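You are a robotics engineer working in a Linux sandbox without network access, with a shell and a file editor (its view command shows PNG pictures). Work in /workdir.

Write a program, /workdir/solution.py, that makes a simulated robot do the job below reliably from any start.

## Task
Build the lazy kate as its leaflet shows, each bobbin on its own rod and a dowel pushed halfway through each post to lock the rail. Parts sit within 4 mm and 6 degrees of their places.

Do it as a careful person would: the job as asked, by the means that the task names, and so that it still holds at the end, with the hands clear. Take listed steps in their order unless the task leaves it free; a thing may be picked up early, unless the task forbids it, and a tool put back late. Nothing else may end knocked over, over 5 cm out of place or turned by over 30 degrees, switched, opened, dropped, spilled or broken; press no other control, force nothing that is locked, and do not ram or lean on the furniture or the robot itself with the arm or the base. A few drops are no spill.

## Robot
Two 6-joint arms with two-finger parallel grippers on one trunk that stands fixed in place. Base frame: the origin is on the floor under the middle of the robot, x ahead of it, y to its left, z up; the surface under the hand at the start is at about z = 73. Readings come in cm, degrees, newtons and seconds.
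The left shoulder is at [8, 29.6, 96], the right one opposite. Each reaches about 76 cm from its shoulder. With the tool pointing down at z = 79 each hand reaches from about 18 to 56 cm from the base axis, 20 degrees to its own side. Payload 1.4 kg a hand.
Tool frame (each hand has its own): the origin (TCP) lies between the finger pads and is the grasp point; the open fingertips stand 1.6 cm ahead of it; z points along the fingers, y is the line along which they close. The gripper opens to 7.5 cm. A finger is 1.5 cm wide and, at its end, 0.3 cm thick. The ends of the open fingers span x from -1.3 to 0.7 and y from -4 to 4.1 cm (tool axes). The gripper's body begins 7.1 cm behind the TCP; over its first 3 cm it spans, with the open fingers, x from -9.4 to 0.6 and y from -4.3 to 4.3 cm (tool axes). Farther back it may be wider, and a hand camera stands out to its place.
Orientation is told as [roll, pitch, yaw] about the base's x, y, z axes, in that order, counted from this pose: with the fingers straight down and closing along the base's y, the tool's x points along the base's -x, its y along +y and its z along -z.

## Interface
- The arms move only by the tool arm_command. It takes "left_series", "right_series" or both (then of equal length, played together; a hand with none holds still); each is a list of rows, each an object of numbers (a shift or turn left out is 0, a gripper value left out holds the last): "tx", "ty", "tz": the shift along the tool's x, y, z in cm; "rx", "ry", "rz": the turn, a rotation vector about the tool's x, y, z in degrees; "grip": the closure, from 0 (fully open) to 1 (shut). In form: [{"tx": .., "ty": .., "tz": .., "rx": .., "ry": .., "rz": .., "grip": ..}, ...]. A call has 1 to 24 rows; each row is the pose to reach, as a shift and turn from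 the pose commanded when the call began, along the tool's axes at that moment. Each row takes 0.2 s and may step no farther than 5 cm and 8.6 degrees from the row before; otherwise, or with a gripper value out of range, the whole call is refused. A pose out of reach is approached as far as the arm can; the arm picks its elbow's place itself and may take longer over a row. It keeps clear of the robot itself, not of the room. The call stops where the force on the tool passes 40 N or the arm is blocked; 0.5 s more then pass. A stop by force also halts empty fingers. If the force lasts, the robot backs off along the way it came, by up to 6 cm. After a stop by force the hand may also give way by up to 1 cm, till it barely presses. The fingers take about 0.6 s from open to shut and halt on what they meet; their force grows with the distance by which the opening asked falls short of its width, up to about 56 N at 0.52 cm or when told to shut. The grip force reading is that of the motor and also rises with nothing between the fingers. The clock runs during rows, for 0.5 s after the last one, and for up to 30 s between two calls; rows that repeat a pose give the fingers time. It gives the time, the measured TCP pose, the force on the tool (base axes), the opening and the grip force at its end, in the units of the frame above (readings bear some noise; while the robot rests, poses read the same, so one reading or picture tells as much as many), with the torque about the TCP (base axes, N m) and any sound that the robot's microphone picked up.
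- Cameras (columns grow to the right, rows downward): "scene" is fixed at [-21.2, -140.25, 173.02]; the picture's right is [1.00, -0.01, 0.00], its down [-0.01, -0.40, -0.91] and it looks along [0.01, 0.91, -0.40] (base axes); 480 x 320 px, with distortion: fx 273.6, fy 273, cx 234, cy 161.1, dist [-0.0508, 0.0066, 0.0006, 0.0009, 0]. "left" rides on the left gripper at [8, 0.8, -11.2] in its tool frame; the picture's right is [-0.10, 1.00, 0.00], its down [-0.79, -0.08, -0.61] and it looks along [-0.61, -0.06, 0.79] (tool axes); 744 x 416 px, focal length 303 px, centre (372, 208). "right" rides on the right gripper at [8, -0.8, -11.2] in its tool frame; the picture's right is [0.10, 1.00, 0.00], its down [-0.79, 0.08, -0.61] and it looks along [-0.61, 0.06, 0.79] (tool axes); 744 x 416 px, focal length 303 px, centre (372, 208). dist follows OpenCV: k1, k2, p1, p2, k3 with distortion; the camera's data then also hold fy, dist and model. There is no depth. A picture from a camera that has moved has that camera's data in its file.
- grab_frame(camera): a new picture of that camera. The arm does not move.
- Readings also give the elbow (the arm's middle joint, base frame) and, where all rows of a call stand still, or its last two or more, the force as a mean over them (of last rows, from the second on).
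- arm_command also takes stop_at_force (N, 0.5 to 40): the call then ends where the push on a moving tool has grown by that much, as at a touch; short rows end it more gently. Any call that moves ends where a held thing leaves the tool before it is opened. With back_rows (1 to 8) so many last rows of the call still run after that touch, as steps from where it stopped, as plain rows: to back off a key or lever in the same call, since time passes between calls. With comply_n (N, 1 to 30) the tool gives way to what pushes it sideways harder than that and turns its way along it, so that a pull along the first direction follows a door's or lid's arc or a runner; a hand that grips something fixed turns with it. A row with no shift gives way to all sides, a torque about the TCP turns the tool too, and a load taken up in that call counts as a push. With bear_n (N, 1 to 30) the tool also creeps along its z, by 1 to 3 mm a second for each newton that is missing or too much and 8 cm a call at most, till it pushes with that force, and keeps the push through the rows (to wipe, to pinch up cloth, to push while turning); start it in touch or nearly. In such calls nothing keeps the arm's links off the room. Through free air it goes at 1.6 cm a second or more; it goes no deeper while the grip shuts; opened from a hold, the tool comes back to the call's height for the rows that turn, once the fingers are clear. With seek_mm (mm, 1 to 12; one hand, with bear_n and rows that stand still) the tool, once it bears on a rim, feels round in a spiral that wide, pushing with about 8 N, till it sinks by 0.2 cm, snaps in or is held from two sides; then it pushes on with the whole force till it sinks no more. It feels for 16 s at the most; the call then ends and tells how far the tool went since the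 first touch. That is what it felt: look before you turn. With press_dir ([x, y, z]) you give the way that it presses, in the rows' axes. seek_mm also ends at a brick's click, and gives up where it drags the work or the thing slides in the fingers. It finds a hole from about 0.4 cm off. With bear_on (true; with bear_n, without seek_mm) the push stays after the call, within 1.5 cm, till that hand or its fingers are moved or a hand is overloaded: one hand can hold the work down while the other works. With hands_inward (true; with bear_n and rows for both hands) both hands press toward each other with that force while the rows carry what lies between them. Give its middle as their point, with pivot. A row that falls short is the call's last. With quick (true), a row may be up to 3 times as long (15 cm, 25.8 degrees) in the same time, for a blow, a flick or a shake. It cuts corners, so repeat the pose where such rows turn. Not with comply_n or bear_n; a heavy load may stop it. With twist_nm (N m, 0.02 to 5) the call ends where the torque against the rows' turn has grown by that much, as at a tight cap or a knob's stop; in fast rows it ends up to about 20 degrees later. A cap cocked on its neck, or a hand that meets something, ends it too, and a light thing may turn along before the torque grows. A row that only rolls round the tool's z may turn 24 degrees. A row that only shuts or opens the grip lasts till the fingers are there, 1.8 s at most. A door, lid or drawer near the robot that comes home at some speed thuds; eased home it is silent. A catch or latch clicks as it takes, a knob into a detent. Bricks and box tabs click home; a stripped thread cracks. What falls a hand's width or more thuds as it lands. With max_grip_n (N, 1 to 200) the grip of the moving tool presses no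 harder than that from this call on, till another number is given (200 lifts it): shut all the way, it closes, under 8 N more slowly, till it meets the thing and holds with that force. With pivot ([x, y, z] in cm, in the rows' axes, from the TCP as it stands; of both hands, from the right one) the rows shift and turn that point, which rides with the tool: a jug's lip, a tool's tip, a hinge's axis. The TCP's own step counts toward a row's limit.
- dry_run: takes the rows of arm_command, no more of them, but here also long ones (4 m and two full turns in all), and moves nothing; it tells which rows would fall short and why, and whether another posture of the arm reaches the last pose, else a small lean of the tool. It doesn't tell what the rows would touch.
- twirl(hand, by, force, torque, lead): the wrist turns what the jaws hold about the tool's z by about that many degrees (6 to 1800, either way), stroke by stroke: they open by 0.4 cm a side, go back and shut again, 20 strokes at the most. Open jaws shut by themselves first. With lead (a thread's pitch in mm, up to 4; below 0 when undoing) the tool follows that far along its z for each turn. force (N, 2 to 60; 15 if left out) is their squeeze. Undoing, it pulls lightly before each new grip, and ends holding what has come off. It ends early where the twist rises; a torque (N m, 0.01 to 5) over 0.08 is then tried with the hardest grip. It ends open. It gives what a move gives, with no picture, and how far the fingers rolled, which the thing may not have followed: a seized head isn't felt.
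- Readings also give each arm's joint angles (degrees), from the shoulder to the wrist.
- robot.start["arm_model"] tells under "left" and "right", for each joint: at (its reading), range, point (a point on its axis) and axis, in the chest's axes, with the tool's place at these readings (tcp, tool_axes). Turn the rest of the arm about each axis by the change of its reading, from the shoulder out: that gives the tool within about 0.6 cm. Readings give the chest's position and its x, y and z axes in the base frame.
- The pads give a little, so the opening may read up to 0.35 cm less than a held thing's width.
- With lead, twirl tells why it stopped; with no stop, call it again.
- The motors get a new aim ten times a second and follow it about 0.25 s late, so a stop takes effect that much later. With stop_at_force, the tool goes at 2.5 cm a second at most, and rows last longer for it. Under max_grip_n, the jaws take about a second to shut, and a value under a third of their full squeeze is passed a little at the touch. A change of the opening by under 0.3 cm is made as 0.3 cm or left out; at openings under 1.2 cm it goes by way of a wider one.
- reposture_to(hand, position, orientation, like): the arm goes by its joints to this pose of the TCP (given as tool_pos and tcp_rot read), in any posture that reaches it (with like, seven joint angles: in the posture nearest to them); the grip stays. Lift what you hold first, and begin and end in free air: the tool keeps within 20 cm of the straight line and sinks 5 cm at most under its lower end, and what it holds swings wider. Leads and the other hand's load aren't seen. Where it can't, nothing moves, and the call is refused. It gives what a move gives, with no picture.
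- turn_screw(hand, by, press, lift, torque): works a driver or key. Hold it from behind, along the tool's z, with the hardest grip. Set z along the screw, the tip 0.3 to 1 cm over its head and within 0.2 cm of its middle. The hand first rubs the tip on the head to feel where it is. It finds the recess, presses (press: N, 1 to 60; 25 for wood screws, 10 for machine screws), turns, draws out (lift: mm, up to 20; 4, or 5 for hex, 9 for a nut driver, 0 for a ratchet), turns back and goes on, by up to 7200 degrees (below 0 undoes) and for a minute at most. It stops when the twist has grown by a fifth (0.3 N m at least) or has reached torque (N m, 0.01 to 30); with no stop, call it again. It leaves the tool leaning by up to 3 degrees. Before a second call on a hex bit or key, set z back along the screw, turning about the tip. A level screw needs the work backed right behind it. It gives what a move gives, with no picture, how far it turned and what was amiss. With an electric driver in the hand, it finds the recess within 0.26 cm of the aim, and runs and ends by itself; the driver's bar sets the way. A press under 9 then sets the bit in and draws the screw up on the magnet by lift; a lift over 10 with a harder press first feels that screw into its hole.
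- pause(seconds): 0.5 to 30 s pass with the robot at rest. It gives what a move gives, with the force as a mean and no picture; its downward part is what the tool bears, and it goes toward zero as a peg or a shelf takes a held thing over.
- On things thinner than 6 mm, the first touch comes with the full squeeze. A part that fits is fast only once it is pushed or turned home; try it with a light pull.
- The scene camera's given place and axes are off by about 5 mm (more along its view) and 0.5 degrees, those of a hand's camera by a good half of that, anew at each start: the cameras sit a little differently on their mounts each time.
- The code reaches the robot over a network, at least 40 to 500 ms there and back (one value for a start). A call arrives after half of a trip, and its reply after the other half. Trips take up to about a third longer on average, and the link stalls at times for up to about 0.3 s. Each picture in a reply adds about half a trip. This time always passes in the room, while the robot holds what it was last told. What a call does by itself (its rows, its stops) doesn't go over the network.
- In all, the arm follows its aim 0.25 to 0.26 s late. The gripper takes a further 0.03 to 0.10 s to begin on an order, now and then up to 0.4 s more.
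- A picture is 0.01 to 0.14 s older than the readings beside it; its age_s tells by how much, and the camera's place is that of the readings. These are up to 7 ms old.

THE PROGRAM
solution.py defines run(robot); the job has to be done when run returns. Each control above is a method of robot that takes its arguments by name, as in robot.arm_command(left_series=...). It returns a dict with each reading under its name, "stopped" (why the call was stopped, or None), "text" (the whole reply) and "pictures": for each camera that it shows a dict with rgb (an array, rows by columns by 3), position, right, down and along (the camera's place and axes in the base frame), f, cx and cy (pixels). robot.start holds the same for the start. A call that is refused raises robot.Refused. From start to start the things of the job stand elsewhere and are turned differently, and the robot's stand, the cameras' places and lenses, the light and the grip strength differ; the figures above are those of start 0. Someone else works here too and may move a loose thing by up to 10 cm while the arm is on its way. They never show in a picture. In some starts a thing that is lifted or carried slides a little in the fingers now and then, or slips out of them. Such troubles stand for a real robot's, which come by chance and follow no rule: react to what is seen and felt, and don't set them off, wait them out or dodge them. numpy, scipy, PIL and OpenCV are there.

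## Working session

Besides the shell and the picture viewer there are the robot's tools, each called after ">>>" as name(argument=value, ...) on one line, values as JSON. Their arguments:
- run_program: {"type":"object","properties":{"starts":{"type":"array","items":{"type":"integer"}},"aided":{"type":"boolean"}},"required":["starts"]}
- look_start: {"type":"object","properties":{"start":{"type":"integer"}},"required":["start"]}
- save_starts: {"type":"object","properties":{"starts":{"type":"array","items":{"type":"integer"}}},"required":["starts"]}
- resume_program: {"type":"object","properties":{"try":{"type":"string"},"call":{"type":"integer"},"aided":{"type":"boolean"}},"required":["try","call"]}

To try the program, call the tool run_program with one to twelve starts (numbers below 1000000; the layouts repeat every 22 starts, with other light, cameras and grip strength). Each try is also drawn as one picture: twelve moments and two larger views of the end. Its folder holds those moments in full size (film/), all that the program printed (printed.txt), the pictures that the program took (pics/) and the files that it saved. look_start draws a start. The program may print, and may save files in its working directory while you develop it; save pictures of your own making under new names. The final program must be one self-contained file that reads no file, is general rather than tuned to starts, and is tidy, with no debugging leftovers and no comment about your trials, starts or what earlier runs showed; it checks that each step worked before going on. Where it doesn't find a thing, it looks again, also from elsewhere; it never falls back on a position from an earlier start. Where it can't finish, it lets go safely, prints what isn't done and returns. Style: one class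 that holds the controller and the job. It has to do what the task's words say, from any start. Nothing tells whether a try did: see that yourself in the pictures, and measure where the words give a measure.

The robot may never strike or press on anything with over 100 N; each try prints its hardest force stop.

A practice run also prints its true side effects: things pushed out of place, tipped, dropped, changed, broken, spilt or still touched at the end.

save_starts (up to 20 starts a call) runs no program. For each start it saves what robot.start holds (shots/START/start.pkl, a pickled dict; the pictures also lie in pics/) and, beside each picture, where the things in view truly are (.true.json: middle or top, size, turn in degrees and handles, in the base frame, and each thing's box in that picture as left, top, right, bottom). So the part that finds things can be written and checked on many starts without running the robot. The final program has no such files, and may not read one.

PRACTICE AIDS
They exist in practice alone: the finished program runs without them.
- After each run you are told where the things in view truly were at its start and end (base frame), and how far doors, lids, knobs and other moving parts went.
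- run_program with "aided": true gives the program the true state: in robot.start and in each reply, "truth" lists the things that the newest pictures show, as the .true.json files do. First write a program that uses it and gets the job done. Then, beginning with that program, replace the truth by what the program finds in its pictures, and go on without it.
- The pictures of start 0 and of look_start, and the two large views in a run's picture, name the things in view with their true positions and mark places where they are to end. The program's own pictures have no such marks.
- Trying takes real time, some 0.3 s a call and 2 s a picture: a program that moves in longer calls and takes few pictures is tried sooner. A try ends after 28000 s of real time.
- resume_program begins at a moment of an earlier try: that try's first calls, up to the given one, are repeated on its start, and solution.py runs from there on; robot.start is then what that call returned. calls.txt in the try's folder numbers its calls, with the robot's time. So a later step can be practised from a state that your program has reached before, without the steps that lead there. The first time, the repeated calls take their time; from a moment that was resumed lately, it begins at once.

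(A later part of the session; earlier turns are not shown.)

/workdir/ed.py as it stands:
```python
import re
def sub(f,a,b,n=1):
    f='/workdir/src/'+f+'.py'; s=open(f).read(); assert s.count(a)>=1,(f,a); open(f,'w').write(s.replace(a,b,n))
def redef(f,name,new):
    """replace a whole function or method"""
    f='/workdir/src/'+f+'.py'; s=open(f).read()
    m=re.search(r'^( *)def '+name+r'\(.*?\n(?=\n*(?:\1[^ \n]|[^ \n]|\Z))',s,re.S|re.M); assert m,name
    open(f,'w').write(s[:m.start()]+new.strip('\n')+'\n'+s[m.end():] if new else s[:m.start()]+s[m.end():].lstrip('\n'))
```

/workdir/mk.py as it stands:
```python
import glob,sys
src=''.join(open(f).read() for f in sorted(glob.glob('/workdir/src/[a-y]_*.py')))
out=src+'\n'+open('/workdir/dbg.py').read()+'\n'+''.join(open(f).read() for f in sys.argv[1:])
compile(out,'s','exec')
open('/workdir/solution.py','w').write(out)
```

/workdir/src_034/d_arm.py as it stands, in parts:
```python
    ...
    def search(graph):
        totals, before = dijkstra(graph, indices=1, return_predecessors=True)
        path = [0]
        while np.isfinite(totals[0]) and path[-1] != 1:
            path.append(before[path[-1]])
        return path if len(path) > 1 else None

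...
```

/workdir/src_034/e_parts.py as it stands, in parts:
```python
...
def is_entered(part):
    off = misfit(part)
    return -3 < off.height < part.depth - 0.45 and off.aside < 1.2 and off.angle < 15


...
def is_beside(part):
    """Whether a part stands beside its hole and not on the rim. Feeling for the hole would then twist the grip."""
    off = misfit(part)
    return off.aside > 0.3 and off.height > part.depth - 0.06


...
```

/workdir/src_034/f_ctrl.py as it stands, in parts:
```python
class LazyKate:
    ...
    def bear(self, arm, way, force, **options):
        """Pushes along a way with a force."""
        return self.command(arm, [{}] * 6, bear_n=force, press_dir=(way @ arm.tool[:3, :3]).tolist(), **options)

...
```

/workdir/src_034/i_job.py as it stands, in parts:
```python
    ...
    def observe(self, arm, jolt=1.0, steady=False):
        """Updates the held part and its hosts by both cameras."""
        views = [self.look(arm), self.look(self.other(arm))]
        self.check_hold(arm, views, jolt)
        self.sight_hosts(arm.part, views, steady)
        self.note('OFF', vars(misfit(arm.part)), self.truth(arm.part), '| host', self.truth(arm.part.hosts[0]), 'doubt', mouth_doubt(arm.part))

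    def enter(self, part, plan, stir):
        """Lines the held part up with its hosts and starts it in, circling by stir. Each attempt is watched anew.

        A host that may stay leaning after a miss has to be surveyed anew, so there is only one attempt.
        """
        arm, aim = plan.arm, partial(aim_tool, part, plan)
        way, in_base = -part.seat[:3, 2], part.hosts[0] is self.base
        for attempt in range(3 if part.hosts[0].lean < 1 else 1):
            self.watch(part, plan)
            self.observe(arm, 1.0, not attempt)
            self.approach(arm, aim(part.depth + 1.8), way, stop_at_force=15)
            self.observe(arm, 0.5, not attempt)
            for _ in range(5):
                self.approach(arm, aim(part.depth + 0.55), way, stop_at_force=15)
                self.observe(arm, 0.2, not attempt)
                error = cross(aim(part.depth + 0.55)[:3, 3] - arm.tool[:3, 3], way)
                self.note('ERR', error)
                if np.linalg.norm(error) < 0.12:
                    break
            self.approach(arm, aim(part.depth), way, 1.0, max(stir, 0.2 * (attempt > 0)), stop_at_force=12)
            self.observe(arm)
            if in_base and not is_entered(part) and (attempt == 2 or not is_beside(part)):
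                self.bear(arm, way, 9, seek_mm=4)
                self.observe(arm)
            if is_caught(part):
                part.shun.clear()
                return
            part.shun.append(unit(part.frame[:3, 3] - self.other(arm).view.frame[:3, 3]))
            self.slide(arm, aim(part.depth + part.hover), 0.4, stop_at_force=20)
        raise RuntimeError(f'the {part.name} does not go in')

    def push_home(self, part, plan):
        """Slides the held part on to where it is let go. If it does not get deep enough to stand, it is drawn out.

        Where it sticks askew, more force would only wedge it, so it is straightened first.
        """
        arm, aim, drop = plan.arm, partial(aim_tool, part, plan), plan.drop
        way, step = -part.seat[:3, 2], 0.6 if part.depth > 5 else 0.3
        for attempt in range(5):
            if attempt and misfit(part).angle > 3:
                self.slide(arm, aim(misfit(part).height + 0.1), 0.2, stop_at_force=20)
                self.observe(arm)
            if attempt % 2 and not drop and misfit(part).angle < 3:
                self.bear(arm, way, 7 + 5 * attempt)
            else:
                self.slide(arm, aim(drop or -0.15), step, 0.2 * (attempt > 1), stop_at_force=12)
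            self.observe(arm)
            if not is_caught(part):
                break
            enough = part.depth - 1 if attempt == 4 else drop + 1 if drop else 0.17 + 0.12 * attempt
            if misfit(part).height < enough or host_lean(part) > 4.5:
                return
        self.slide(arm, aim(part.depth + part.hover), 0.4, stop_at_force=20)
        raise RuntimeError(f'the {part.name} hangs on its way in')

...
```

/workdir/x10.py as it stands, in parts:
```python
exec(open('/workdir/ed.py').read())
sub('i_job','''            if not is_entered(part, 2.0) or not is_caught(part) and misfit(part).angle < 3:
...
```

```bash
cd /workdir && awk -F'[][]' '$2>=584 && $2<=612' runs/036_start109/notes.txt | grep -v "route\| sight " | cut -c1-260; echo; awk -F'[][]' '$2>=100 && $2<=140' runs/036_start106/notes.txt | grep -v "anchor\|route\| sight \| held " | cut -c1-230; echo; awk -F'[][]' '$2>=170 && $2<=190' runs/036_start108/notes.txt | grep -v "anchor\|route\| sight \| held " | cut -c1-230
```

```text
[584] t=1057.7 left n=6 {'stop_at_force': 15} tool=[-18.61 -30.68   3.95] F=[-2.6, 3.5, 1.0] gap=4.06 
[584] miss [0.07 0.14 0.01]
[585] t=1059.0 left n=1 {'max_grip_n': 200} tool=[-18.62 -30.69   3.94] F=[-0.9, 3.6, 1.9] gap=2.08 
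[586] t=1061.0 left n=6  tool=[-18.68 -30.57   6.44] F=[1.1, -1.8, -1.8] gap=2.08 
[587] anchor left 0.74 76 [ 0.06  0.08 -0.08 -0.03  0.03  0.12]
[587] held own peg True 0.98 56 [ 0.05 -0.08  0.02  0.61 -0.11  0.04]
[587] PLAN peg left 3.8 grip [-0.08  0.26  3.88] toolz [ 0.2  -0.83 -0.51] drop 0.0 stop None
[588] t=1067.3 left n=23  tool=[-4.31  9.67  9.12] F=[-1.8, 1.8, 1.2] gap=2.08 
[589] t=1070.6 right n=12  tool=[-11.15 -11.82  14.75] F=[-0.2, -0.3, 1.4] gap=1.36 
[590] anchor left 0.97 169 [ 0.06  0.06  0.04 -0.06  0.04  0.08]
[591] anchor right 0.98 168 [-0.06  0.01 -0.04  0.08  0.    0.05]
[591] held own peg True 0.86 58 [-0.01 -0.01  0.02 -0.11  1.58 -0.01]
[591] held witness peg None 1.0 15 [ 0.12 -0.01  0.01  0.01 -0.39 -0.02]
[591] OFF height=4.46 aside=0.51 angle=0.42 rise=0.00  | host  doubt [-0.02 -0.01  0.  ]
[592] t=1075.0 left n=9 {'stop_at_force': 15} tool=[-3.54 10.14  8.21] F=[-0.5, 0.3, 2.1] gap=2.08 
[593] anchor left 0.95 152 [-0.07  0.01 -0.   -0.    0.11 -0.26]
[594] anchor right 0.98 161 [-0.03  0.   -0.03  0.02 -0.04 -0.01]
[594] held own peg True 0.88 58 [-0.13 -0.02 -0.02  0.04  1.77 -0.1 ]
[594] held witness peg None 0.86 14 [ 0.1  -0.01  0.02  0.03  0.13  0.  ]
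[594] OFF height=3.48 aside=0.25 angle=0.05 rise=0.00  | host  doubt [-0.02 -0.01  0.  ]
[595] t=1079.2 left n=9 {'stop_at_force': 15} tool=[-3.67  9.95  6.87] F=[-0.7, 0.4, 1.9] gap=2.08 
[596] anchor left 0.95 171 [-0.05 -0.   -0.   -0.02 -0.05 -0.15]
[597] anchor right 0.97 158 [-0.03  0.   -0.03  0.02 -0.04 -0.02]
[597] held own peg True 0.82 57 [-0.05 -0.01  0.01  0.35  1.22 -0.08]
[597] held witness peg None 0.86 14 [ 0.07 -0.01  0.01 -0.01 -0.33 -0.  ]
[597] OFF height=2.16 aside=0.06 angle=0.31 rise=0.00  | host  doubt [-0.02 -0.01  0.  ]
[597] ERR [-0.04 -0.05  0.  ]
[598] t=1084.4 left n=14 {'stop_at_force': 12} tool=[-3.46 10.04  6.21] F=[1.3, -0.1, -1.5] gap=2.05 STOP stopped in row 13 (left hand): the force on the tool changed by as much as was asked; the commanded pose now lies on the row's line, as far along as the t
[599] anchor left 0.95 140 [-0.06 -0.01 -0.02  0.02 -0.04 -0.1 ]
[600] anchor right 0.98 152 [-0.02 -0.   -0.04  0.02 -0.06 -0.06]
[600] held own peg True 0.88 57 [-0.14 -0.01  0.04  0.01  2.93 -0.05]
[600] held witness peg True 0.81 16 [-0.02  0.   -0.01  0.28  3.6  -0.12]
[600] OFF height=1.53 aside=0.16 angle=1.01 rise=0.00  | host  doubt [-0.02 -0.01  0.  ]
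[601] t=1103.4 left n=6 {'bear_n': 9, 'seek_mm': 4} tool=[-4.81  9.66  4.4 ] F=[-5.6, 4.1, 33.5] gap=2.05 the left tool went since the first touch: [-1.11, -0.12, -0.02]
[602] anchor left 0.97 101 [ 0.6   0.02  0.21 -0.03 -0.64  0.67]
[603] anchor right 0.99 116 [ 0.15  0.19 -0.    0.   -0.07 -0.4 ]
[603] held own peg True 0.83 30 [ 0.01  0.14 -0.07  0.46  1.78 -0.05]
[603] held witness peg None 0.0 9 [ 0.04 -0.    0.01 -0.01 -0.07 -0.02]
[603] OFF height=0.04 aside=0.60 angle=5.02 rise=0.00  | host  doubt [-0.01 -0.01  0.  ]
[604] t=1107.7 left n=9 {'stop_at_force': 12} tool=[-3.78  9.85  4.83] F=[0.0, 0.6, 2.0] gap=2.05 STOP stopped in row 8 (left hand): the force on the tool changed by as much as was asked; the commanded pose now lies on the row's line, as far along as the tool 
[605] anchor left 0.95 114 [ 0.12  0.01 -0.11  0.07  0.28 -0.24]
[606] anchor right 0.98 124 [ 0.2   0.09 -0.07 -0.05  0.05 -0.13]
[606] SLID [-0.12 -0.02  0.05  0.09 -1.28 -0.86] 4 9
[606] held own peg True 0.86 29 [-0.04 -0.   -0.02 -0.25  2.35 -0.  ]
[606] held witness peg None 0.5 8 [ 0.01  0.01  0.02 -0.01  0.75  0.01]
[606] OFF height=0.11 aside=0.19 angle=3.48 rise=0.00  | host  doubt [-0.01 -0.01  0.  ]
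[607] t=1110.7 left n=1 {'max_grip_n': 200} tool=[-3.87  9.73  4.6 ] F=[-0.9, 0.5, 1.7] gap=2.85 
[608] t=1113.1 left n=8  tool=[-8.89  9.59  6.95] F=[2.4, -0.5, -2.2] gap=2.85 
[609] anchor left 0.9 163 [ 0.13  0.14 -0.04  0.12  0.2  -0.11]
[610] anchor right 0.98 133 [ 0.16  0.1  -0.05 -0.06  0.1  -0.09]
[610] seated peg [(0.82, 61, 0.1), (0.79, 58, 0.08), (0.82, 60, 0.1)]
[610] CONFIRM peg True height=0.10 aside=0.17 angle=4.04 rise=0.00  axial 0.02
[610] STEP guide ck_610.pkl t=1113.1 cpu=179
[610] PLAN guide right 8.8 grip [0.  0.  4.5] toolz [ 0.77  0.   -0.64] drop 0.0 stop None
[611] t=1119.1 right n=16  tool=[  5.26 -36.91   8.1 ] F=[-0.2, 0.0, 1.5] gap=1.36 
[612] t=1120.2 right n=1 {'max_grip_n': 200} tool=[  5.36 -36.91   8.15] F=[-2.3, 0.4, 1.4] gap=3.56 

[100] OFF height=2.30 aside=0.08 angle=0.30 rise=0.00  | host  doubt [-0.    0.01  0.  ]
[100] ERR [ 0.08 -0.    0.  ]
[101] t=209.2 left n=14 {'stop_at_force': 12} tool=[ 1.52 -7.42  9.38] F=[-1.5, 0.7, 2.9] gap=0.67 STOP stopped in row 14 (left hand): the force on the tool changed by as much as was asked; the commanded pose now lies on the row's
[103] OFF height=1.76 aside=0.24 angle=0.45 rise=0.00  | host  doubt [-0.    0.01  0.  ]
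[106] SLID [-0.34  0.03 -0.3   0.05  4.66 -0.3 ] 21 29
[106] OFF height=0.44 aside=0.31 angle=1.07 rise=0.00  | host  doubt [-0.    0.01  0.  ]
[107] t=221.6 left n=4 {'stop_at_force': 12} tool=[ 1.49 -7.5   7.49] F=[-3.3, 3.4, 10.7] gap=0.67 
[109] OFF height=0.42 aside=0.24 angle=0.23 rise=0.00  | host  doubt [-0.    0.01  0.  ]
[110] t=225.8 left n=6 {'bear_n': 12} tool=[ 1.67 -7.68  7.41] F=[-7.4, 6.2, 13.7] gap=0.67 
[112] OFF height=0.39 aside=0.48 angle=1.35 rise=0.00  | host  doubt [-0.    0.01  0.  ]
[113] t=231.2 left n=23 {'stop_at_force': 12} tool=[ 1.76 -7.86  7.72] F=[-6.5, 5.9, 6.2] gap=0.67 STOP stopped in row 12 (left hand): the force on the tool changed by as much as was asked; the commanded pose now lies on the row's
[115] OFF height=0.44 aside=0.52 angle=2.17 rise=0.00  | host  doubt [-0.    0.01  0.  ]
[116] t=235.6 left n=6 {'bear_n': 22} tool=[ 1.84 -7.96  7.19] F=[-18.8, 18.1, 20.7] gap=0.67 
[118] OFF height=0.44 aside=0.75 angle=3.37 rise=0.00  | host  doubt [-0.    0.01  0.  ]
[119] t=238.9 left n=1 {'max_grip_n': 200} tool=[ 1.8  -7.79  6.67] F=[-1.2, 1.7, 2.3] gap=1.46 
[120] t=241.5 left n=8  tool=[-1.63 -4.36  8.89] F=[1.4, -2.3, -1.8] gap=1.46 
[122] seated rod [(0.75, 179, 0.54), (0.71, 173, -0.16), (0.74, 179, 0.54)]
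[122] CONFIRM rod True height=0.54 aside=0.27 angle=1.94 rise=0.00  axial 0.08
[122] TROUBLE the rod does not sit right
[122] AGAIN rod 
[122] PLAN rod left 10.0 grip [0.  0.  8.5] toolz [ 0.52 -0.53 -0.67] drop 0.0 stop None
[123] t=245.6 left n=5  tool=[-1.46 -4.48 13.27] F=[-0.2, 0.4, -1.8] gap=1.46 
[124] t=246.9 left n=1 {'max_grip_n': 200} tool=[-1.45 -4.48 13.32] F=[3.2, -1.6, -0.1] gap=2.58 
[126] t=249.7 left n=5  tool=[ 0.42 -6.25 11.57] F=[-2.4, 2.5, 0.7] gap=2.58 
[128] t=252.9 left n=7 {'stop_at_force': 15} tool=[ 1.73 -7.76  9.07] F=[-4.2, 3.3, 0.8] gap=2.58 
[128] miss [0.12 0.02 0.01]
[129] t=254.3 left n=1 {'max_grip_n': 200} tool=[ 1.75 -7.78  9.11] F=[-2.2, 3.2, 1.5] gap=0.64 
[130] PLAN rod left 5.0 grip [0.13 0.03 8.65] toolz [ 0.5  -0.51 -0.7 ] drop 0.0 stop None
[131] t=257.1 right n=3  tool=[-12.54 -21.42  14.35] F=[-2.8, -0.6, -0.7] gap=7.5 
[132] t=259.8 left n=8 {'stop_at_force': 12} tool=[ 1.44 -7.39  9.06] F=[1.4, -1.1, 2.2] gap=0.64 
[134] OFF height=-0.06 aside=0.17 angle=0.49 rise=0.00  | host  doubt [-0.    0.01  0.  ]
[135] t=263.3 left n=1 {'max_grip_n': 200} tool=[ 1.29 -7.36  9.  ] F=[-1.0, 0.9, 0.3] gap=1.43 
[136] t=265.9 left n=8  tool=[-1.71 -4.42 12.3 ] F=[3.0, -2.4, -1.4] gap=1.43 
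[138] seated rod [(0.78, 204, -0.18), (0.78, 204, -0.18), (0.77, 204, -0.18)]
[138] CONFIRM rod True height=-0.18 aside=0.21 angle=1.49 rise=0.00  axial 0.02
[138] STEP rod ck_138.pkl t=265.9 cpu=41
[138] PLAN rod left 10.4 grip [0. 0. 7.] toolz [ 0.64  0.   -0.77] drop 0.0 stop None
[139] t=272.7 left n=18  tool=[ 6.48 30.32 11.38] F=[-2.9, -0.5, 0.8] gap=1.43 
[140] t=273.9 left n=1 {'max_grip_n': 200} tool=[ 6.49 30.32 11.38] F=[-0.9, 0.7, 1.8] gap=2.63 

[170] OFF height=2.48 aside=0.14 angle=0.42 rise=0.00  | host  doubt [-0.01 -0.    0.  ]
[170] ERR [ 0.14 -0.01  0.  ]
[171] t=305.4 left n=9 {'stop_at_force': 15} tool=[1.36 7.02 9.82] F=[-1.0, 0.2, 1.8] gap=0.69 
[173] OFF height=2.39 aside=0.04 angle=0.03 rise=0.00  | host  doubt [-0.01 -0.    0.  ]
[173] ERR [ 0.01 -0.04  0.  ]
[174] t=310.1 left n=14 {'stop_at_force': 12} tool=[1.34 7.03 9.06] F=[0.1, -1.1, 3.8] gap=0.69 STOP stopped in row 13 (left hand): the force on the tool changed by as much as was asked; the commanded pose now lies on the row's li
[176] OFF height=1.72 aside=0.04 angle=0.14 rise=0.00  | host  doubt [-0.01 -0.    0.  ]
[177] t=329.7 left n=6 {'bear_n': 9, 'seek_mm': 4} tool=[0.93 6.78 7.09] F=[-7.1, 3.6, 15.8] gap=0.69 the left tool went since the first touch: [-0.31, -0.01, -0.05]
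[179] OFF height=-0.04 aside=0.27 angle=7.57 rise=0.00  | host  doubt [-0.01 -0.01  0.  ]
[180] t=334.0 left n=12 {'stop_at_force': 12} tool=[1.71 6.84 7.13] F=[-9.6, 3.7, 18.9] gap=0.69 
[182] OFF height=-0.04 aside=0.34 angle=1.08 rise=0.00  | host  doubt [-0.01 -0.    0.  ]
[183] t=336.5 left n=1 {'max_grip_n': 200} tool=[-0.54  6.57  5.07] F=[-0.6, 0.1, 2.0] gap=1.49 
[184] t=338.8 left n=8  tool=[-4.62  6.81  8.63] F=[2.3, -0.5, -1.5] gap=1.49 
[186] seated rod [(0.74, 170, -0.22), (0.74, 170, -0.22), (0.7, 189, 1.75)]
[186] CONFIRM rod True height=-0.23 aside=0.18 angle=1.63 rise=0.00  axial 0.04
[186] STEP washer ck_186.pkl t=338.8 cpu=52
[188] SURVEY 2 [-0.02  0.02  0.  ] 
[188] PLAN washer left 6.6 grip [-0.42  0.    1.16] toolz [ 0.42  0.   -0.91] drop 6 stop None
[189] t=344.5 left n=11  tool=[-12.93  22.95   7.07] F=[-1.8, 0.1, -0.1] gap=1.49 
[190] t=345.6 left n=1 {'max_grip_n': 200} tool=[-12.93  22.91   7.09] F=[-0.6, 0.2, 0.0] gap=5.87 
```

```bash
cd /workdir && cat > seeks.py <<'E'
import re,sys,glob,numpy as np
D={'post':1.8,'rod':1.9,'peg':1.6,'guide':1.5}
rows=[]
for f in sorted(sum((glob.glob(f'runs/{r}_start*/notes.txt') for r in sys.argv[1:]),[])):
    step='';off=None;t0=0;pend=None;last=''
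    for l in open(f):
        m=re.search(r'\] (STEP|AGAIN) (\S+)',l)
        if m: step=m.group(2)
        m=re.search(r'OFF height=(\S+) aside=(\S+) angle=(\S+)',l)
        if m:
            off=tuple(map(float,m.groups()))
            if pend: rows.append(pend+(off,)); pend=None
        m=re.search(r'^\[(\d+)\] t=(\S+).* F=\[(.*?)\]',l)
        if m:
            t=float(m.group(2))
            if 'seek_mm' in l: pend=(step,f.split('/')[1],m.group(1),'STOP' in last,round(off[0]-D[step],2),off[1],off[2],round(t-t0),round(np.linalg.norm(eval(m.group(3)))),l.split('gap=')[1][5:70].strip().replace('stopped in row 6 (left hand): ','').replace('stopped in row 6 (right hand): ',''))
            t0=t; last=l
for r in sorted(rows,key=lambda r:(r[0],r[4])): print(*r)
E
python seeks.py 031 033 036 029
```

```text
guide 033_start100 646 True -0.08 0.13 1.26 9 2 STOP it sank and bears again, or i (0.06, 0.08, 2.41)
guide 031_start82 595 True -0.06 0.03 0.5 19 11 the right tool went since the first touch: [-0.06, 0.06, -0.01] (0.01, 0.13, 4.87)
guide 036_start107 639 True -0.06 0.04 0.52 20 9 he right tool went since the first touch: [0.05, 0.06, -0.08] (-0.02, 0.11, 6.07)
guide 036_start113 639 True -0.04 0.05 0.28 5 4 STOP it sank and bears again, or i (0.1, 0.06, 0.3)
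guide 031_start88 662 True -0.03 0.07 0.29 6 4 STOP it sank and bears again, or i (0.09, 0.03, 0.49)
guide 036_start105 666 True -0.02 0.06 0.15 4 1 STOP it sank and bears again, or i (0.01, 0.05, 0.82)
guide 031_start91 632 True 0.0 0.08 0.34 4 4 STOP it sank and bears again, or i (0.06, 0.08, 0.48)
guide 033_start104 636 True 0.04 0.1 0.74 7 3 STOP it sank and bears again, or i (0.09, 0.08, 2.18)
peg 033_start104 602 True -0.12 0.22 4.75 8 5 STOP it sank and bears again, or i (0.04, 0.12, 5.29)
peg 031_start84 568 True -0.11 0.07 0.79 5 6 STOP it sank and bears again, or i (0.05, 0.07, 1.07)
peg 036_start106 621 True -0.11 0.07 0.9 20 10 the right tool went since the first touch: [-0.01, 0.02, -0.01] (0.08, 0.11, 3.54)
peg 031_start85 578 True -0.09 0.09 0.72 7 3 STOP it sank and bears again, or i (0.07, 0.1, 1.79)
peg 033_start95 553 True -0.09 0.1 1.26 4 5 STOP it sank and bears again, or i (0.06, 0.09, 1.73)
peg 031_start89 630 True -0.07 0.04 0.49 4 4 STOP it sank and bears again, or i (0.07, 0.01, 0.67)
peg 036_start109 601 True -0.07 0.16 1.01 19 34 the left tool went since the first touch: [-1.11, -0.12, -0.02] (0.04, 0.6, 5.02)
peg 031_start91 598 True -0.06 0.1 0.22 7 4 STOP the force on the tool passed i (0.12, 0.18, 6.73)
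peg 036_start116 594 True -0.04 0.07 0.91 10 4 STOP it sank and bears again, or i (0.08, 0.05, 1.36)
peg 036_start105 627 True -0.03 0.05 0.1 9 2 STOP it sank and bears again, or i (0.11, 0.04, 6.19)
peg 036_start114 583 True -0.03 0.06 0.34 8 4 STOP it sank and bears again, or i (0.06, 0.04, 1.98)
post 031_start88 76 True -0.3 0.12 0.73 7 5 STOP it sank and bears again, or is (-0.14, 0.12, 0.49)
post 036_start115 55 False -0.29 0.04 0.39 5 1 STOP it sank and bears again, or is (-0.07, 0.11, 0.49)
post 031_start85 47 False -0.22 0.04 0.34 4 3 STOP it sank and bears again, or is (0.34, 0.17, 0.66)
post 031_start85 80 True -0.22 0.04 0.29 20 8 the left tool went since the first touch: [0.0, -0.01, -0.01] (-0.03, 0.03, 0.76)
post 036_start112 51 False -0.22 0.09 0.2 20 11 the left tool went since the first touch: [0.03, -0.01, -0.07] (-0.01, 0.07, 1.72)
post 031_start84 75 True -0.21 0.2 1.38 20 10 he left tool went since the first touch: [0.01, -0.01, -0.02] (-0.02, 0.21, 1.67)
post 036_start109 77 False -0.21 0.55 4.37 7 3 STOP it sank and bears again, or is (0.63, 0.63, 5.0)
post 036_start113 83 True -0.2 0.08 0.51 21 9 the left tool went since the first touch: [0.02, 0.04, -0.04] (-0.19, 0.04, 1.47)
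post 031_start87 44 False -0.18 0.21 0.78 20 8 the left tool went since the first touch: [0.1, 0.04, -0.07] (0.0, 0.17, 1.53)
post 031_start90 53 False -0.18 0.16 0.67 6 3 STOP it sank and bears again, or is (-0.01, 0.06, 0.72)
post 031_start92 78 True -0.13 0.06 0.91 12 5 TOP it sank and bears again, or is (0.08, 0.43, 3.65)
post 031_start90 86 True -0.07 0.08 0.94 6 5 STOP it sank and bears again, or is (0.08, 0.14, 2.01)
post 033_start104 44 False -0.05 0.1 0.56 6 5 STOP it sank and bears again, or is (0.33, 0.17, 0.93)
rod 036_start106 161 True -0.31 0.05 0.48 21 7 the left tool went since the first touch: [0.04, -0.04, -0.01] (-0.13, 0.07, 1.13)
rod 033_start104 174 True -0.28 0.1 0.72 7 4 STOP it sank and bears again, or is (-0.15, 0.14, 0.83)
rod 031_start90 177 True -0.25 0.11 0.63 20 8 the left tool went since the first touch: [0.01, 0.0, 0.0] (-0.09, 0.13, 2.33)
rod 036_start108 141 True -0.24 0.23 1.33 20 10 the left tool went since the first touch: [0.01, -0.03, -0.01] (-0.03, 0.18, 0.67)
rod 031_start84 108 True -0.22 0.09 0.61 4 3 STOP it sank and bears again, or is (-0.03, 0.3, 0.8)
rod 036_start109 144 True -0.22 0.09 0.68 20 10 the left tool went since the first touch: [0.01, -0.01, 0.0] (-0.01, 0.06, 1.53)
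rod 031_start81 172 True -0.21 0.09 1.32 19 11 the left tool went since the first touch: [0.01, -0.01, -0.01] (-0.07, 0.16, 2.98)
rod 036_start114 104 True -0.2 0.06 0.27 6 7 STOP it sank and bears again, or is (0.1, 0.07, 0.95)
rod 036_start114 136 False -0.2 0.41 1.15 19 15 the left tool went since the first touch: [-0.01, 0.17, -0.55] (-0.02, 0.33, 1.82)
rod 031_start83 108 True -0.19 0.24 1.11 5 5 TOP it sank and bears again, or is (-0.02, 0.31, 0.18)
rod 031_start81 111 True -0.18 0.14 0.44 6 4 STOP it sank and bears again, or is (-0.02, 0.25, 0.27)
rod 031_start89 108 True -0.18 0.3 1.72 5 4 STOP it sank and bears again, or is (-0.02, 0.44, 2.95)
rod 031_start89 175 True -0.18 0.12 0.5 19 11 the left tool went since the first touch: [0.02, 0.02, -0.02] (-0.05, 0.11, 2.87)
rod 036_start108 177 True -0.18 0.04 0.14 20 18 the left tool went since the first touch: [-0.31, -0.01, -0.05] (-0.04, 0.27, 7.57)
rod 036_start112 117 False -0.18 0.54 2.02 6 5 STOP it sank and bears again, or is (0.54, 0.79, 6.72)
rod 031_start85 171 True -0.17 0.15 0.23 5 5 STOP it sank and bears again, or is (-0.02, 0.18, 0.94)
rod 031_start86 164 True -0.17 0.13 0.67 20 17 the left tool went since the first touch: [0.11, 0.14, -0.04] (-0.08, 0.4, 5.16)
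rod 036_start108 109 True -0.17 0.07 0.41 8 2 STOP it sank and bears again, or is (-0.0, 0.01, 0.64)
rod 036_start115 118 False -0.17 0.34 0.66 6 5 STOP it sank and bears again, or is (-0.02, 0.22, 4.98)
rod 031_start91 108 True -0.16 0.17 0.76 9 5 STOP it sank and bears again, or is (0.03, 0.1, 0.7)
rod 031_start92 148 True -0.16 0.26 1.27 4 4 STOP it sank and bears again, or is (0.31, 0.46, 2.7)
rod 036_start115 179 True -0.16 0.12 0.48 6 4 STOP it sank and bears again, or is (0.01, 0.13, 0.78)
rod 031_start87 113 True -0.15 0.39 1.98 5 3 STOP it sank and bears again, or is (0.15, 0.4, 1.95)
rod 031_start88 109 True -0.15 0.29 1.49 9 6 STOP it sank and bears again, or is (-0.03, 0.26, 3.16)
rod 031_start92 116 True -0.15 0.28 0.62 7 5 STOP it sank and bears again, or is (0.01, 0.45, 4.35)
rod 036_start109 179 False -0.15 0.42 1.98 6 1 STOP it sank and bears again, or is (0.3, 0.3, 1.03)
rod 036_start106 104 True -0.14 0.24 0.45 9 5 STOP it sank and bears again, or is (0.44, 0.31, 1.07)
rod 031_start82 134 True -0.13 0.14 0.42 7 5 STOP it sank and bears again, or is (0.03, 0.24, 0.64)
rod 036_start112 149 True -0.13 0.04 0.29 20 12 the left tool went since the first touch: [0.01, -0.03, -0.01] (0.01, 0.06, 1.61)
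rod 036_start116 114 False -0.13 0.54 0.38 8 5 STOP it sank and bears again, or is (-0.07, 0.14, 5.89)
rod 031_start88 141 False -0.12 0.71 5.26 12 3 STOP it sank and bears again, or is (0.13, 0.48, 3.98)
rod 031_start91 169 True -0.12 0.18 0.25 5 2 STOP it sank and bears again, or is (-0.03, 0.37, 4.02)
rod 036_start109 109 True -0.12 0.41 0.55 8 3 STOP it sank and bears again, or is (0.06, 0.38, 2.74)
```

```bash
cd /workdir && ls runs | sed 's/_start.*//' | uniq -c | tr '\n' ' '; sed "s/if 'seek_mm' in l: pend=(step,f.split('\/')\[1\],m.group(1),'STOP' in last,round(off\[0\]-D\[step\],2)/if 'bear_n' in l and 'seek' not in l: pend=(step,f.split('\/')[1],m.group(1),re.search('bear_n.: (\\\\d+)',l).group(1),off[0]/" seeks.py > bears.py; python bears.py 02? 03?
```

```text
      1 002       1 004       1 005       1 006       2 007       1 008       1 009       1 010       1 011       1 012       1 013       1 014       1 015       1 016       1 017       1 018       1 019       1 020       1 021       3 022      12 023      12 024      12 025      12 026      12 027      12 028      12 029      12 031      12 032       3 033      12 036 peg 025_start12 648 13 0.18 0.08 6.42 3 18  (0.17, 0.29, 7.27)
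peg 024_start16 611 13 0.19 0.22 1.04 4 17  (0.15, 0.44, 1.71)
peg 024_start17 615 13 0.19 0.33 1.14 3 20  (0.21, 0.48, 2.18)
peg 036_start111 592 12 0.2 0.21 1.79 3 16  (0.05, 0.1, 1.83)
peg 024_start17 621 27 0.23 0.41 1.68 3 9 STOP the force on the tool passed (0.3, 0.9, 4.98)
peg 024_start13 817 13 0.28 0.15 0.26 3 17 stops so far: 1, the hardest at 47 N (0.05, 0.37, 1.2)
peg 028_start68 773 12 0.49 0.14 0.39 3 18  (0.03, 0.2, 0.53)
post 025_start10 81 13 0.18 0.04 0.28 4 14  (-0.01, 0.06, 0.39)
post 033_start104 50 12 0.26 0.08 0.5 4 11  (0.02, 0.22, 2.63)
post 024_start7 75 13 0.42 0.03 0.72 4 13  (-0.06, 0.08, 0.28)
post 036_start113 50 12 0.57 0.06 0.4 4 11  (0.45, 0.23, 1.27)
post 027_start51 94 12 0.63 0.16 0.47 4 13 the left forearm leant on something, up to 28 N (0.02, 0.14, 1.27)
post 025_start2 81 13 1.12 0.24 0.47 3 13  (1.09, 0.45, 1.26)
post 025_start21 82 13 1.16 0.23 3.12 4 14  (1.04, 0.15, 3.64)
rail 024_start16 438 27 0.17 0.11 0.42 3 4 left hand out of reach, approached as far as the arm can: row 1 ( (0.16, 0.1, 0.4)
rail 028_start60 546 12 0.18 0.09 0.49 4 12  (0.02, 0.1, 0.35)
rail 033_start95 400 12 0.21 0.07 0.5 3 12  (-0.01, 0.11, 0.6)
rail 031_start84 415 12 0.22 0.05 0.47 3 12  (0.01, 0.13, 0.44)
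rail 031_start85 417 12 0.22 0.05 0.33 4 12  (-0.01, 0.09, 0.2)
rail 031_start82 403 12 0.24 0.06 0.35 4 14  (-0.0, 0.1, 0.17)
rail 033_start104 425 12 0.26 0.1 0.41 4 13  (-0.0, 0.1, 0.2)
rail 028_start63 535 12 0.29 0.02 0.25 4 12  (-0.01, 0.08, 0.34)
rail 028_start65 518 12 0.29 0.06 0.26 4 11  (0.01, 0.1, 0.47)
rail 022_start10 490 13 0.35 0.15 0.75 3 13  (0.0, 0.11, 0.45)
rail 024_start16 432 13 0.35 0.09 0.44 3 2 left hand out of reach, approached as far as the arm can: row 1 ( (0.33, 0.08, 0.5)
rail 027_start50 345 22 1.27 0.31 4.9 6 23 head pan, tilt: [-7.1, 61.0] (1.21, 0.38, 4.81)
rail 028_start64 500 22 1.3 0.35 4.93 4 24  (1.3, 0.39, 4.95)
rail 027_start50 339 12 1.31 0.08 5.09 6 12 head pan, tilt: [-7.1, 61.0] (1.22, 0.27, 4.95)
rail 027_start51 515 22 1.33 0.21 5.34 5 21  (1.27, 0.25, 5.68)
rail 028_start58 835 22 1.37 0.09 4.6 3 23 stops so far: 1, the hardest at 42 N (1.33, 0.19, 4.81)
rail 028_start64 494 12 1.38 0.25 5.09 4 14  (1.36, 0.07, 5.0)
rail 028_start64 529 22 1.43 0.13 5.74 4 22  (1.39, 0.15, 6.12)
rail 028_start64 523 12 1.45 0.16 5.97 4 13  (1.41, 0.13, 5.89)
rail 028_start58 829 12 1.47 0.04 3.8 3 14 stops so far: 1, the hardest at 42 N (1.4, 0.08, 4.23)
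rail 027_start51 509 12 1.57 0.09 3.61 5 11  (1.54, 0.21, 4.71)
rail 023_start3 498 13 1.59 0.09 6.16 5 11 head pan, tilt: [4.1, 59.7] (0.1, 0.06, 1.4)
rail 023_start12 444 13 1.83 0.14 6.06 3 3  (0.19, 0.02, 0.98)
rail 028_start59 550 12 1.88 0.11 4.25 4 13  (1.38, 0.25, 4.68)
rail 023_start12 416 13 1.89 0.19 7.19 3 14  (1.84, 0.19, 7.28)
rail 023_start3 469 13 1.91 0.19 7.31 4 13 head pan, tilt: [4.1, 59.7] (1.88, 0.19, 7.26)
rail 023_start12 422 27 1.92 0.21 7.2 3 26  (1.89, 0.16, 7.35)
rail 028_start64 473 12 1.92 0.3 3.8 3 13  (1.9, 0.37, 4.03)
rail 023_start3 475 27 1.97 0.29 7.22 4 28 head pan, tilt: [4.1, 59.7] (1.9, 0.13, 7.28)
rail 028_start64 432 22 2.09 0.05 2.11 3 22  (2.04, 0.07, 2.74)
rail 028_start64 455 12 2.11 0.18 3.88 4 12  (2.04, 0.39, 3.78)
rail 028_start59 522 12 2.13 0.11 2.44 3 13 left hand out of reach, approached as far as the arm can: row 2 ( (2.17, 0.13, 3.24)
rail 028_start64 426 12 2.16 0.04 2.09 3 11  (2.1, 0.01, 2.15)
rail 028_start59 528 22 2.19 0.11 3.38 3 13 left hand out of reach, approached as far as the arm can: row 1 ( (2.19, 0.11, 3.42)
rail 020_start0 524 27 2.24 1.03 5.98 3 24  (2.17, 1.13, 6.36)
rail 020_start0 518 13 2.35 0.86 5.46 3 14  (2.27, 1.04, 5.76)
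rail 020_start0 495 27 2.44 0.66 4.87 3 26  (2.36, 0.73, 4.1)
rail 020_start0 489 13 2.49 0.45 5.87 3 13  (2.41, 0.52, 5.95)
rail 023_start12 394 27 2.56 0.22 4.54 3 24  (2.54, 0.21, 4.98)
rail 023_start12 388 13 2.58 0.2 4.16 3 14  (2.53, 0.22, 4.65)
rail 023_start3 451 27 2.58 0.36 4.75 4 26 head pan, tilt: [4.1, 59.7] (2.52, 0.18, 5.01)
rail 023_start3 445 13 2.66 0.42 4.26 5 12 head pan, tilt: [4.1, 59.7] (2.56, 0.34, 4.94)
rail 023_start1 387 13 2.79 0.41 3.18 4 14  (3.02, 0.81, 3.0)
rail 023_start1 393 27 3.23 0.96 2.98 4 26  (3.46, 1.13, 4.4)
rod 027_start49 189 12 0.19 0.05 0.72 4 15  (0.44, 0.15, 2.02)
rod 026_start39 120 12 0.33 0.35 0.73 3 14  (0.22, 0.83, 5.81)
rod 031_start88 177 12 0.36 0.44 2.98 4 16  (-0.12, 0.42, 3.36)
rod 036_start106 110 12 0.42 0.24 0.23 4 17  (0.39, 0.48, 1.35)
rod 036_start106 116 22 0.44 0.52 2.17 4 33  (0.44, 0.75, 3.37)
rod 023_start15 116 13 0.45 0.64 3.54 2 15  (0.2, 0.75, 4.73)
rod 028_start66 709 12 0.66 0.71 2.73 3 9 head pan, tilt: [12.0, 58.4] (7.86, 0.39, 1.0)
rod 024_start14 189 27 0.69 0.68 1.68 3 27  (0.57, 0.91, 2.53)
rod 024_start14 183 13 0.92 0.76 5.88 3 14  (0.83, 0.76, 6.42)
rod 025_start6 113 13 1.12 1.19 9.47 3 14 head pan, tilt: [-8.3, 60.1] (0.88, 1.46, 10.56)
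rod 028_start62 204 22 1.14 0.59 4.58 3 22  (1.09, 0.76, 5.47)
rod 028_start66 679 12 1.14 1.13 3.36 4 14 head pan, tilt: [12.0, 58.4] (1.02, 1.17, 3.47)
rod 028_start62 198 12 1.18 0.23 1.0 3 13  (1.12, 0.31, 1.86)
rod 026_start39 158 12 1.22 1.19 9.13 3 11  (0.64, 1.48, 10.99)
rod 027_start45 579 22 1.29 0.8 3.57 3 24  (1.27, 0.75, 3.88)
rod 028_start63 178 12 1.33 0.31 1.75 3 8  (1.23, 0.46, 2.97)
rod 027_start45 573 12 1.35 1.11 4.39 3 13  (1.37, 1.12, 4.36)/workdir/bears.py:16: SyntaxWarning: invalid escape sequence '\d'
  if 'bear_n' in l and 'seek' not in l: pend=(step,f.split('/')[1],m.group(1),re.search('bear_n.: (\d+)',l).group(1),off[0],off[1],off[2],round(t-t0),round(np.linalg.norm(eval(m.group(3)))),l.split('gap=')[1][5:70].strip().replace('stopped in row 6 (left hand): ','').replace('stopped in row 6 (right hand): ',''))
```

```bash
cd /workdir && cat > /tmp/e2.py <<'E'
exec(open('/workdir/ed.py').read())
sub('i_job','''            if in_base and not is_entered(part) and (attempt == 2 or not is_beside(part)):
                self.bear(arm, way, 9, seek_mm=4)
                self.observe(arm)
''','''            for feeling in ({}, {'seek_mm': 4}):
                if in_base and not is_entered(part) and (attempt == 2 or not is_beside(part)):
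                    self.bear(arm, way, 9, **feeling)
                    self.observe(arm)
''')
sub('i_job','self.bear(arm, way, 7 + 5 * attempt)','self.bear(arm, way, 12)')
sub('i_job','''        A host that may stay leaning after a miss has to be surveyed anew, so there is only one attempt.
''','''        On the rim of a hole in the base, it is first only pushed, for feeling round within the hole drags the board.
        A host that may stay leaning after a miss has to be surveyed anew, so there is only one attempt.
''')
E
python /tmp/e2.py; awk -F'[][]' '$2>=255 && $2<=290' runs/036_start114/notes.txt | grep -v "anchor\|route\| sight \| held " | cut -c1-200; echo;  awk -F'[][]' '$2>=385 && $2<=440' runs/036_start107/notes.txt | grep -v "anchor\|route\| sight \| held " | cut -c1-200
```

```text
[255] steady rod 0.04 108 [ 0.01 -0.   -0.   -0.    0.04 -0.  ]
[255] OFF height=15.99 aside=0.18 angle=1.17 rise=0.00  | host  doubt [-0.03  0.1   0.  ]
[256] t=401.1 left n=9 {'stop_at_force': 15} tool=[ 1.27  7.64 18.47] F=[-1.6, 0.3, 0.5] gap=4.08 
[258] steady rod 0.55 99 [ 0.   -0.03  0.    0.13 -0.11  0.01]
[258] OFF height=14.86 aside=0.09 angle=0.74 rise=0.00  | host  doubt [-0.03  0.1   0.  ]
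[259] t=404.7 left n=9 {'stop_at_force': 15} tool=[ 1.25  7.72 17.26] F=[0.4, -0.2, 2.0] gap=4.08 
[261] steady rod 0.61 87 [-0.   -0.02 -0.    0.04 -0.11  0.  ]
[261] OFF height=13.70 aside=0.10 angle=0.22 rise=0.00  | host  doubt [-0.03  0.1   0.  ]
[261] ERR [ 0.07  0.03 -0.  ]
[262] t=408.9 left n=14 {'stop_at_force': 12} tool=[ 1.88  7.38 16.58] F=[2.1, 0.5, 3.6] gap=4.08 STOP stopped in row 13 (left hand): the force on the tool changed by as much as was asked; the command
[264] OFF height=13.11 aside=0.78 angle=1.42 rise=0.00  | host  doubt [-0.03  0.15  0.  ]
[265] t=412.1 left n=8 {'stop_at_force': 20} tool=[ 1.24  7.08 18.88] F=[-2.3, 1.7, -1.3] gap=4.08 
[265] TROUBLE the washer does not go in
[265] AGAIN washer 
[266] t=415.5 left n=14  tool=[-11.75  25.68  28.21] F=[1.9, 0.8, 1.1] gap=4.08 
[268] SURVEY 2 [-0.08  0.09  0.  ] 
[269] t=419.1 right n=12  tool=[-0.61  3.63 18.  ] F=[0.5, -0.5, 1.6] gap=7.52 
[270] SURVEY 3 [0.01 0.03 0.  ] 
[270] PLAN washer left 2.3 grip [-0.02 -0.08  1.07] toolz [ 0.27 -0.04 -0.96] drop 5 stop None
[271] t=423.8 right n=18  tool=[-13.63 -41.72  29.01] F=[1.3, -1.3, 1.8] gap=7.52 
[272] t=427.2 left n=14  tool=[ 1.29  7.34 19.13] F=[-3.5, 1.2, 0.0] gap=4.08 
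[273] t=430.2 right n=12  tool=[ -2.18 -16.94  19.54] F=[0.4, 0.5, 1.8] gap=7.52 
[275] steady rod 0.6 115 [ 0.02  0.06  0.   -0.12  0.09  0.02]
[275] OFF height=15.64 aside=0.39 angle=0.33 rise=0.00  | host  doubt [0.01 0.03 0.  ]
[276] t=433.6 left n=9 {'stop_at_force': 15} tool=[ 1.23  6.8  18.34] F=[-0.8, 0.6, 1.8] gap=4.08 
[278] steady rod 0.79 116 [-0.01  0.02  0.    0.02 -0.02  0.01]
[278] OFF height=14.83 aside=0.15 angle=0.37 rise=0.00  | host  doubt [0.01 0.03 0.  ]
[279] t=436.9 left n=9 {'stop_at_force': 15} tool=[ 1.07  6.91 17.26] F=[0.5, 0.6, 1.3] gap=4.08 
[281] steady rod 0.85 107 [-0.    0.02 -0.01 -0.08  0.05  0.  ]
[281] OFF height=13.81 aside=0.12 angle=0.32 rise=0.00  | host  doubt [0.01 0.03 0.  ]
[281] ERR [-0.04  0.11  0.  ]
[282] t=441.1 left n=14 {'stop_at_force': 12} tool=[ 1.23  6.86 15.45] F=[2.1, -1.7, 0.0] gap=4.08 
[284] OFF height=12.01 aside=0.07 angle=0.80 rise=0.00  | host  doubt [-0.    0.04  0.  ]
[285] t=445.8 left n=13 {'stop_at_force': 12} tool=[1.23 6.95 8.6 ] F=[-3.1, 1.8, 5.1] gap=4.08 
[287] OFF height=5.23 aside=0.08 angle=1.13 rise=0.00  | host  doubt [-0.01  0.09  0.  ]
[288] t=447.6 left n=1 {'max_grip_n': 200} tool=[1.26 6.94 8.64] F=[1.1, 0.0, 3.0] gap=4.88 
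[289] t=450.2 left n=10  tool=[ 0.58  8.62 14.32] F=[0.6, -0.8, -1.5] gap=4.88 

[386] t=691.5 right n=5  tool=[-14.17  -1.8    4.48] F=[-2.2, -2.4, 2.0] gap=4.74 
[388] t=694.0 right n=6 {'stop_at_force': 15} tool=[-14.08  -0.38   2.51] F=[-1.7, -1.7, 1.5] gap=4.74 
[388] miss [ 0.27 -0.08  0.06]
[389] t=695.2 right n=2 {'stop_at_force': 15} tool=[-14.02  -0.53   2.43] F=[-0.1, 0.5, 1.5] gap=4.74 
[390] t=696.4 right n=1 {'max_grip_n': 200} tool=[-14.04  -0.52   2.39] F=[0.7, 0.1, 3.3] gap=2.94 
[391] t=698.5 right n=7  tool=[-13.98  -0.66   5.05] F=[0.0, 1.0, -2.9] gap=2.94 
[392] PLAN rail right 3.5 grip [-0.02 -0.55  1.51] toolz [-0.01  0.5  -0.87] drop 0.0 stop None
[394] TROUBLE the rail slipped in the right hand
[394] AGAIN rail 
[395] t=706.4 left n=6  tool=[-13.59  20.48  13.68] F=[0.5, -1.1, -0.9] gap=4.77 
[396] detect rail  0.39 153 -42.0 True True [-11.49  -1.02   1.34] [-6.11 -0.14 -2.76]
[396] detect rail  0.74 123 11.2 True True [-11.22   7.54   1.  ] [-0.18  3.97  0.14]
[396] detect rail  0.74 124 11.4 True True [-11.21   7.54   1.  ] [-0.29  4.12 -5.83]
[396] detect rail tilted 0.61 112 -16.9 True True [-11.64  10.87   2.24] [-0.19 16.09  0.1 ]
[396] detect rail tilted 0.68 116 -8.8 True True [-11.46   8.84   1.63] [ 0.46  8.32 -5.26]
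[397] t=712.2 left n=17  tool=[-27.87  12.12  17.21] F=[0.3, 1.2, -1.8] gap=4.77 
[398] pin rail True 213 219 [(0.98, 141), (0.94, 189)] [-11.21   0.73   1.09] [0.3  0.   0.95]
[400] SURVEY 2 [-0.04  0.11  0.  ] 
[401] t=719.6 right n=20  tool=[-0.26  0.39 20.18] F=[-4.6, -2.9, -1.9] gap=0.0 
[402] SURVEY 3 [-0.03  0.03  0.  ] 
[403] t=722.4 right n=6  tool=[-1.31 -9.93 22.46] F=[4.1, 1.8, 1.7] gap=0.0 
[404] SURVEY 4 [0.01 0.02 0.  ] 
[404] PLAN rail right 4.8 grip [-0.   -0.77  1.94] toolz [-0.26  0.5  -0.83] drop 0.0 stop None
[405] t=728.9 right n=24  tool=[-8.96 -2.88  7.45] F=[1.7, 1.3, 1.6] gap=0.0 
[406] t=730.3 right n=3  tool=[-9.23 -2.85  7.03] F=[-1.4, -0.5, 1.5] gap=0.0 
[407] t=731.8 right n=1 {'max_grip_n': 200} tool=[-9.27 -2.78  6.95] F=[-3.6, -1.1, -0.1] gap=4.83 
[409] t=734.2 right n=5  tool=[-10.07  -1.22   4.68] F=[-2.7, -2.6, 0.5] gap=4.83 
[411] t=736.8 right n=6 {'stop_at_force': 15} tool=[-10.58  -0.12   2.42] F=[2.5, 0.0, 5.3] gap=4.83 
[411] miss [0.02 0.12 0.09]
[412] t=738.5 right n=1 {'max_grip_n': 200} tool=[-10.56  -0.07   2.29] F=[0.0, -0.9, 1.9] gap=2.91 
[413] t=740.5 right n=6  tool=[-10.68  -0.12   4.83] F=[0.3, 0.2, -2.8] gap=2.91 
[414] PLAN rail right 3.5 grip [-0.   -0.85  1.9 ] toolz [-0.28  0.5  -0.82] drop 0.0 stop None
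[415] t=745.3 right n=14  tool=[ 1.11 -0.6  21.84] F=[-5.5, -2.2, -2.2] gap=2.91 
[416] t=747.7 left n=8  tool=[-21.91  -2.93  23.97] F=[-0.2, 3.0, -0.3] gap=4.77 
[418] steady post 0.92 96 [ 0.   -0.    0.   -0.01 -0.01 -0.02]
[418] steady post 0.71 65 [ 0.    0.01  0.   -0.02 -0.01  0.26]
[418] OFF height=6.32 aside=0.20 angle=0.16 rise=0.02  | host  doubt [0.01 0.02 0.  ]
[419] t=752.6 right n=9 {'stop_at_force': 15} tool=[ 1.08 -0.77 20.5 ] F=[6.5, 3.3, 0.5] gap=2.91 
[421] steady post 0.93 96 [ 0.    0.   -0.   -0.01 -0.01 -0.02]
[421] steady post 0.68 65 [ 0.    0.01 -0.   -0.   -0.01  0.22]
[421] OFF height=4.83 aside=0.21 angle=0.82 rise=0.14  | host  doubt [0.01 0.02 0.  ]
[422] t=757.7 right n=9 {'stop_at_force': 15} tool=[ 1.25 -0.79 19.53] F=[5.1, 2.7, 0.8] gap=2.91 
[424] steady post 0.9 92 [ 0.    0.   -0.   -0.   -0.01 -0.03]
[424] steady post 0.65 62 [ 0.    0.01 -0.   -0.02 -0.    0.17]
[424] OFF height=3.98 aside=0.02 angle=0.36 rise=0.05  | host  doubt [0.01 0.02 0.  ]
[424] ERR [-0.01  0.01  0.  ]
[425] t=763.8 right n=14 {'stop_at_force': 12} tool=[ 1.28 -0.83 18.09] F=[7.2, 3.4, 0.3] gap=2.91 
[427] OFF height=2.51 aside=0.24 angle=0.49 rise=0.04  | host  doubt [-0.17  0.09  0.  ]
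[428] t=769.3 right n=10 {'stop_at_force': 12} tool=[ 1.44 -0.79 15.7 ] F=[-2.7, -0.4, 0.0] gap=2.91 
[430] OFF height=0.14 aside=0.04 angle=0.38 rise=0.01  | host  doubt [-0.15  0.07  0.  ]
[431] t=773.5 right n=1 {'max_grip_n': 200} tool=[ 1.55 -0.64 15.6 ] F=[2.8, 1.2, -0.2] gap=3.71 
[432] t=775.9 right n=8  tool=[ 1.68 -3.31 19.92] F=[0.7, 0.8, -1.1] gap=3.71 
[434] seated rail [(0.95, 217, 0.01), (0.95, 217, 0.01), (0.95, 217, 0.01)]
[434] CONFIRM rail True height=0.01 aside=0.04 angle=0.26 rise=0.02  axial 0.01
[434] STEP dowel ck_434.pkl t=775.9 cpu=126
[436] SURVEY 2 [0.   0.04 0.01] 
[437] t=784.3 right n=18  tool=[ -3.55 -13.78  18.61] F=[0.8, -0.5, 1.6] gap=3.71 
[438] SURVEY 3 [-0.    0.   -0.01] 
[438] PLAN dowel right 8.3 grip [0.82 0.   3.98] toolz [ 0.42  0.   -0.91] drop 2.3 stop None
[439] t=786.2 right n=1 {'max_grip_n': 200} tool=[ -3.42 -13.82  18.64] F=[-0.4, -0.4, 0.5] gap=2.5 
[440] t=788.8 right n=9  tool=[-15.61 -23.94   7.38] F=[-0.2, 0.3, 0.8] gap=2.5 
```

```bash
cd /workdir && python mk.py inj.py
```

```text
(no output)
```

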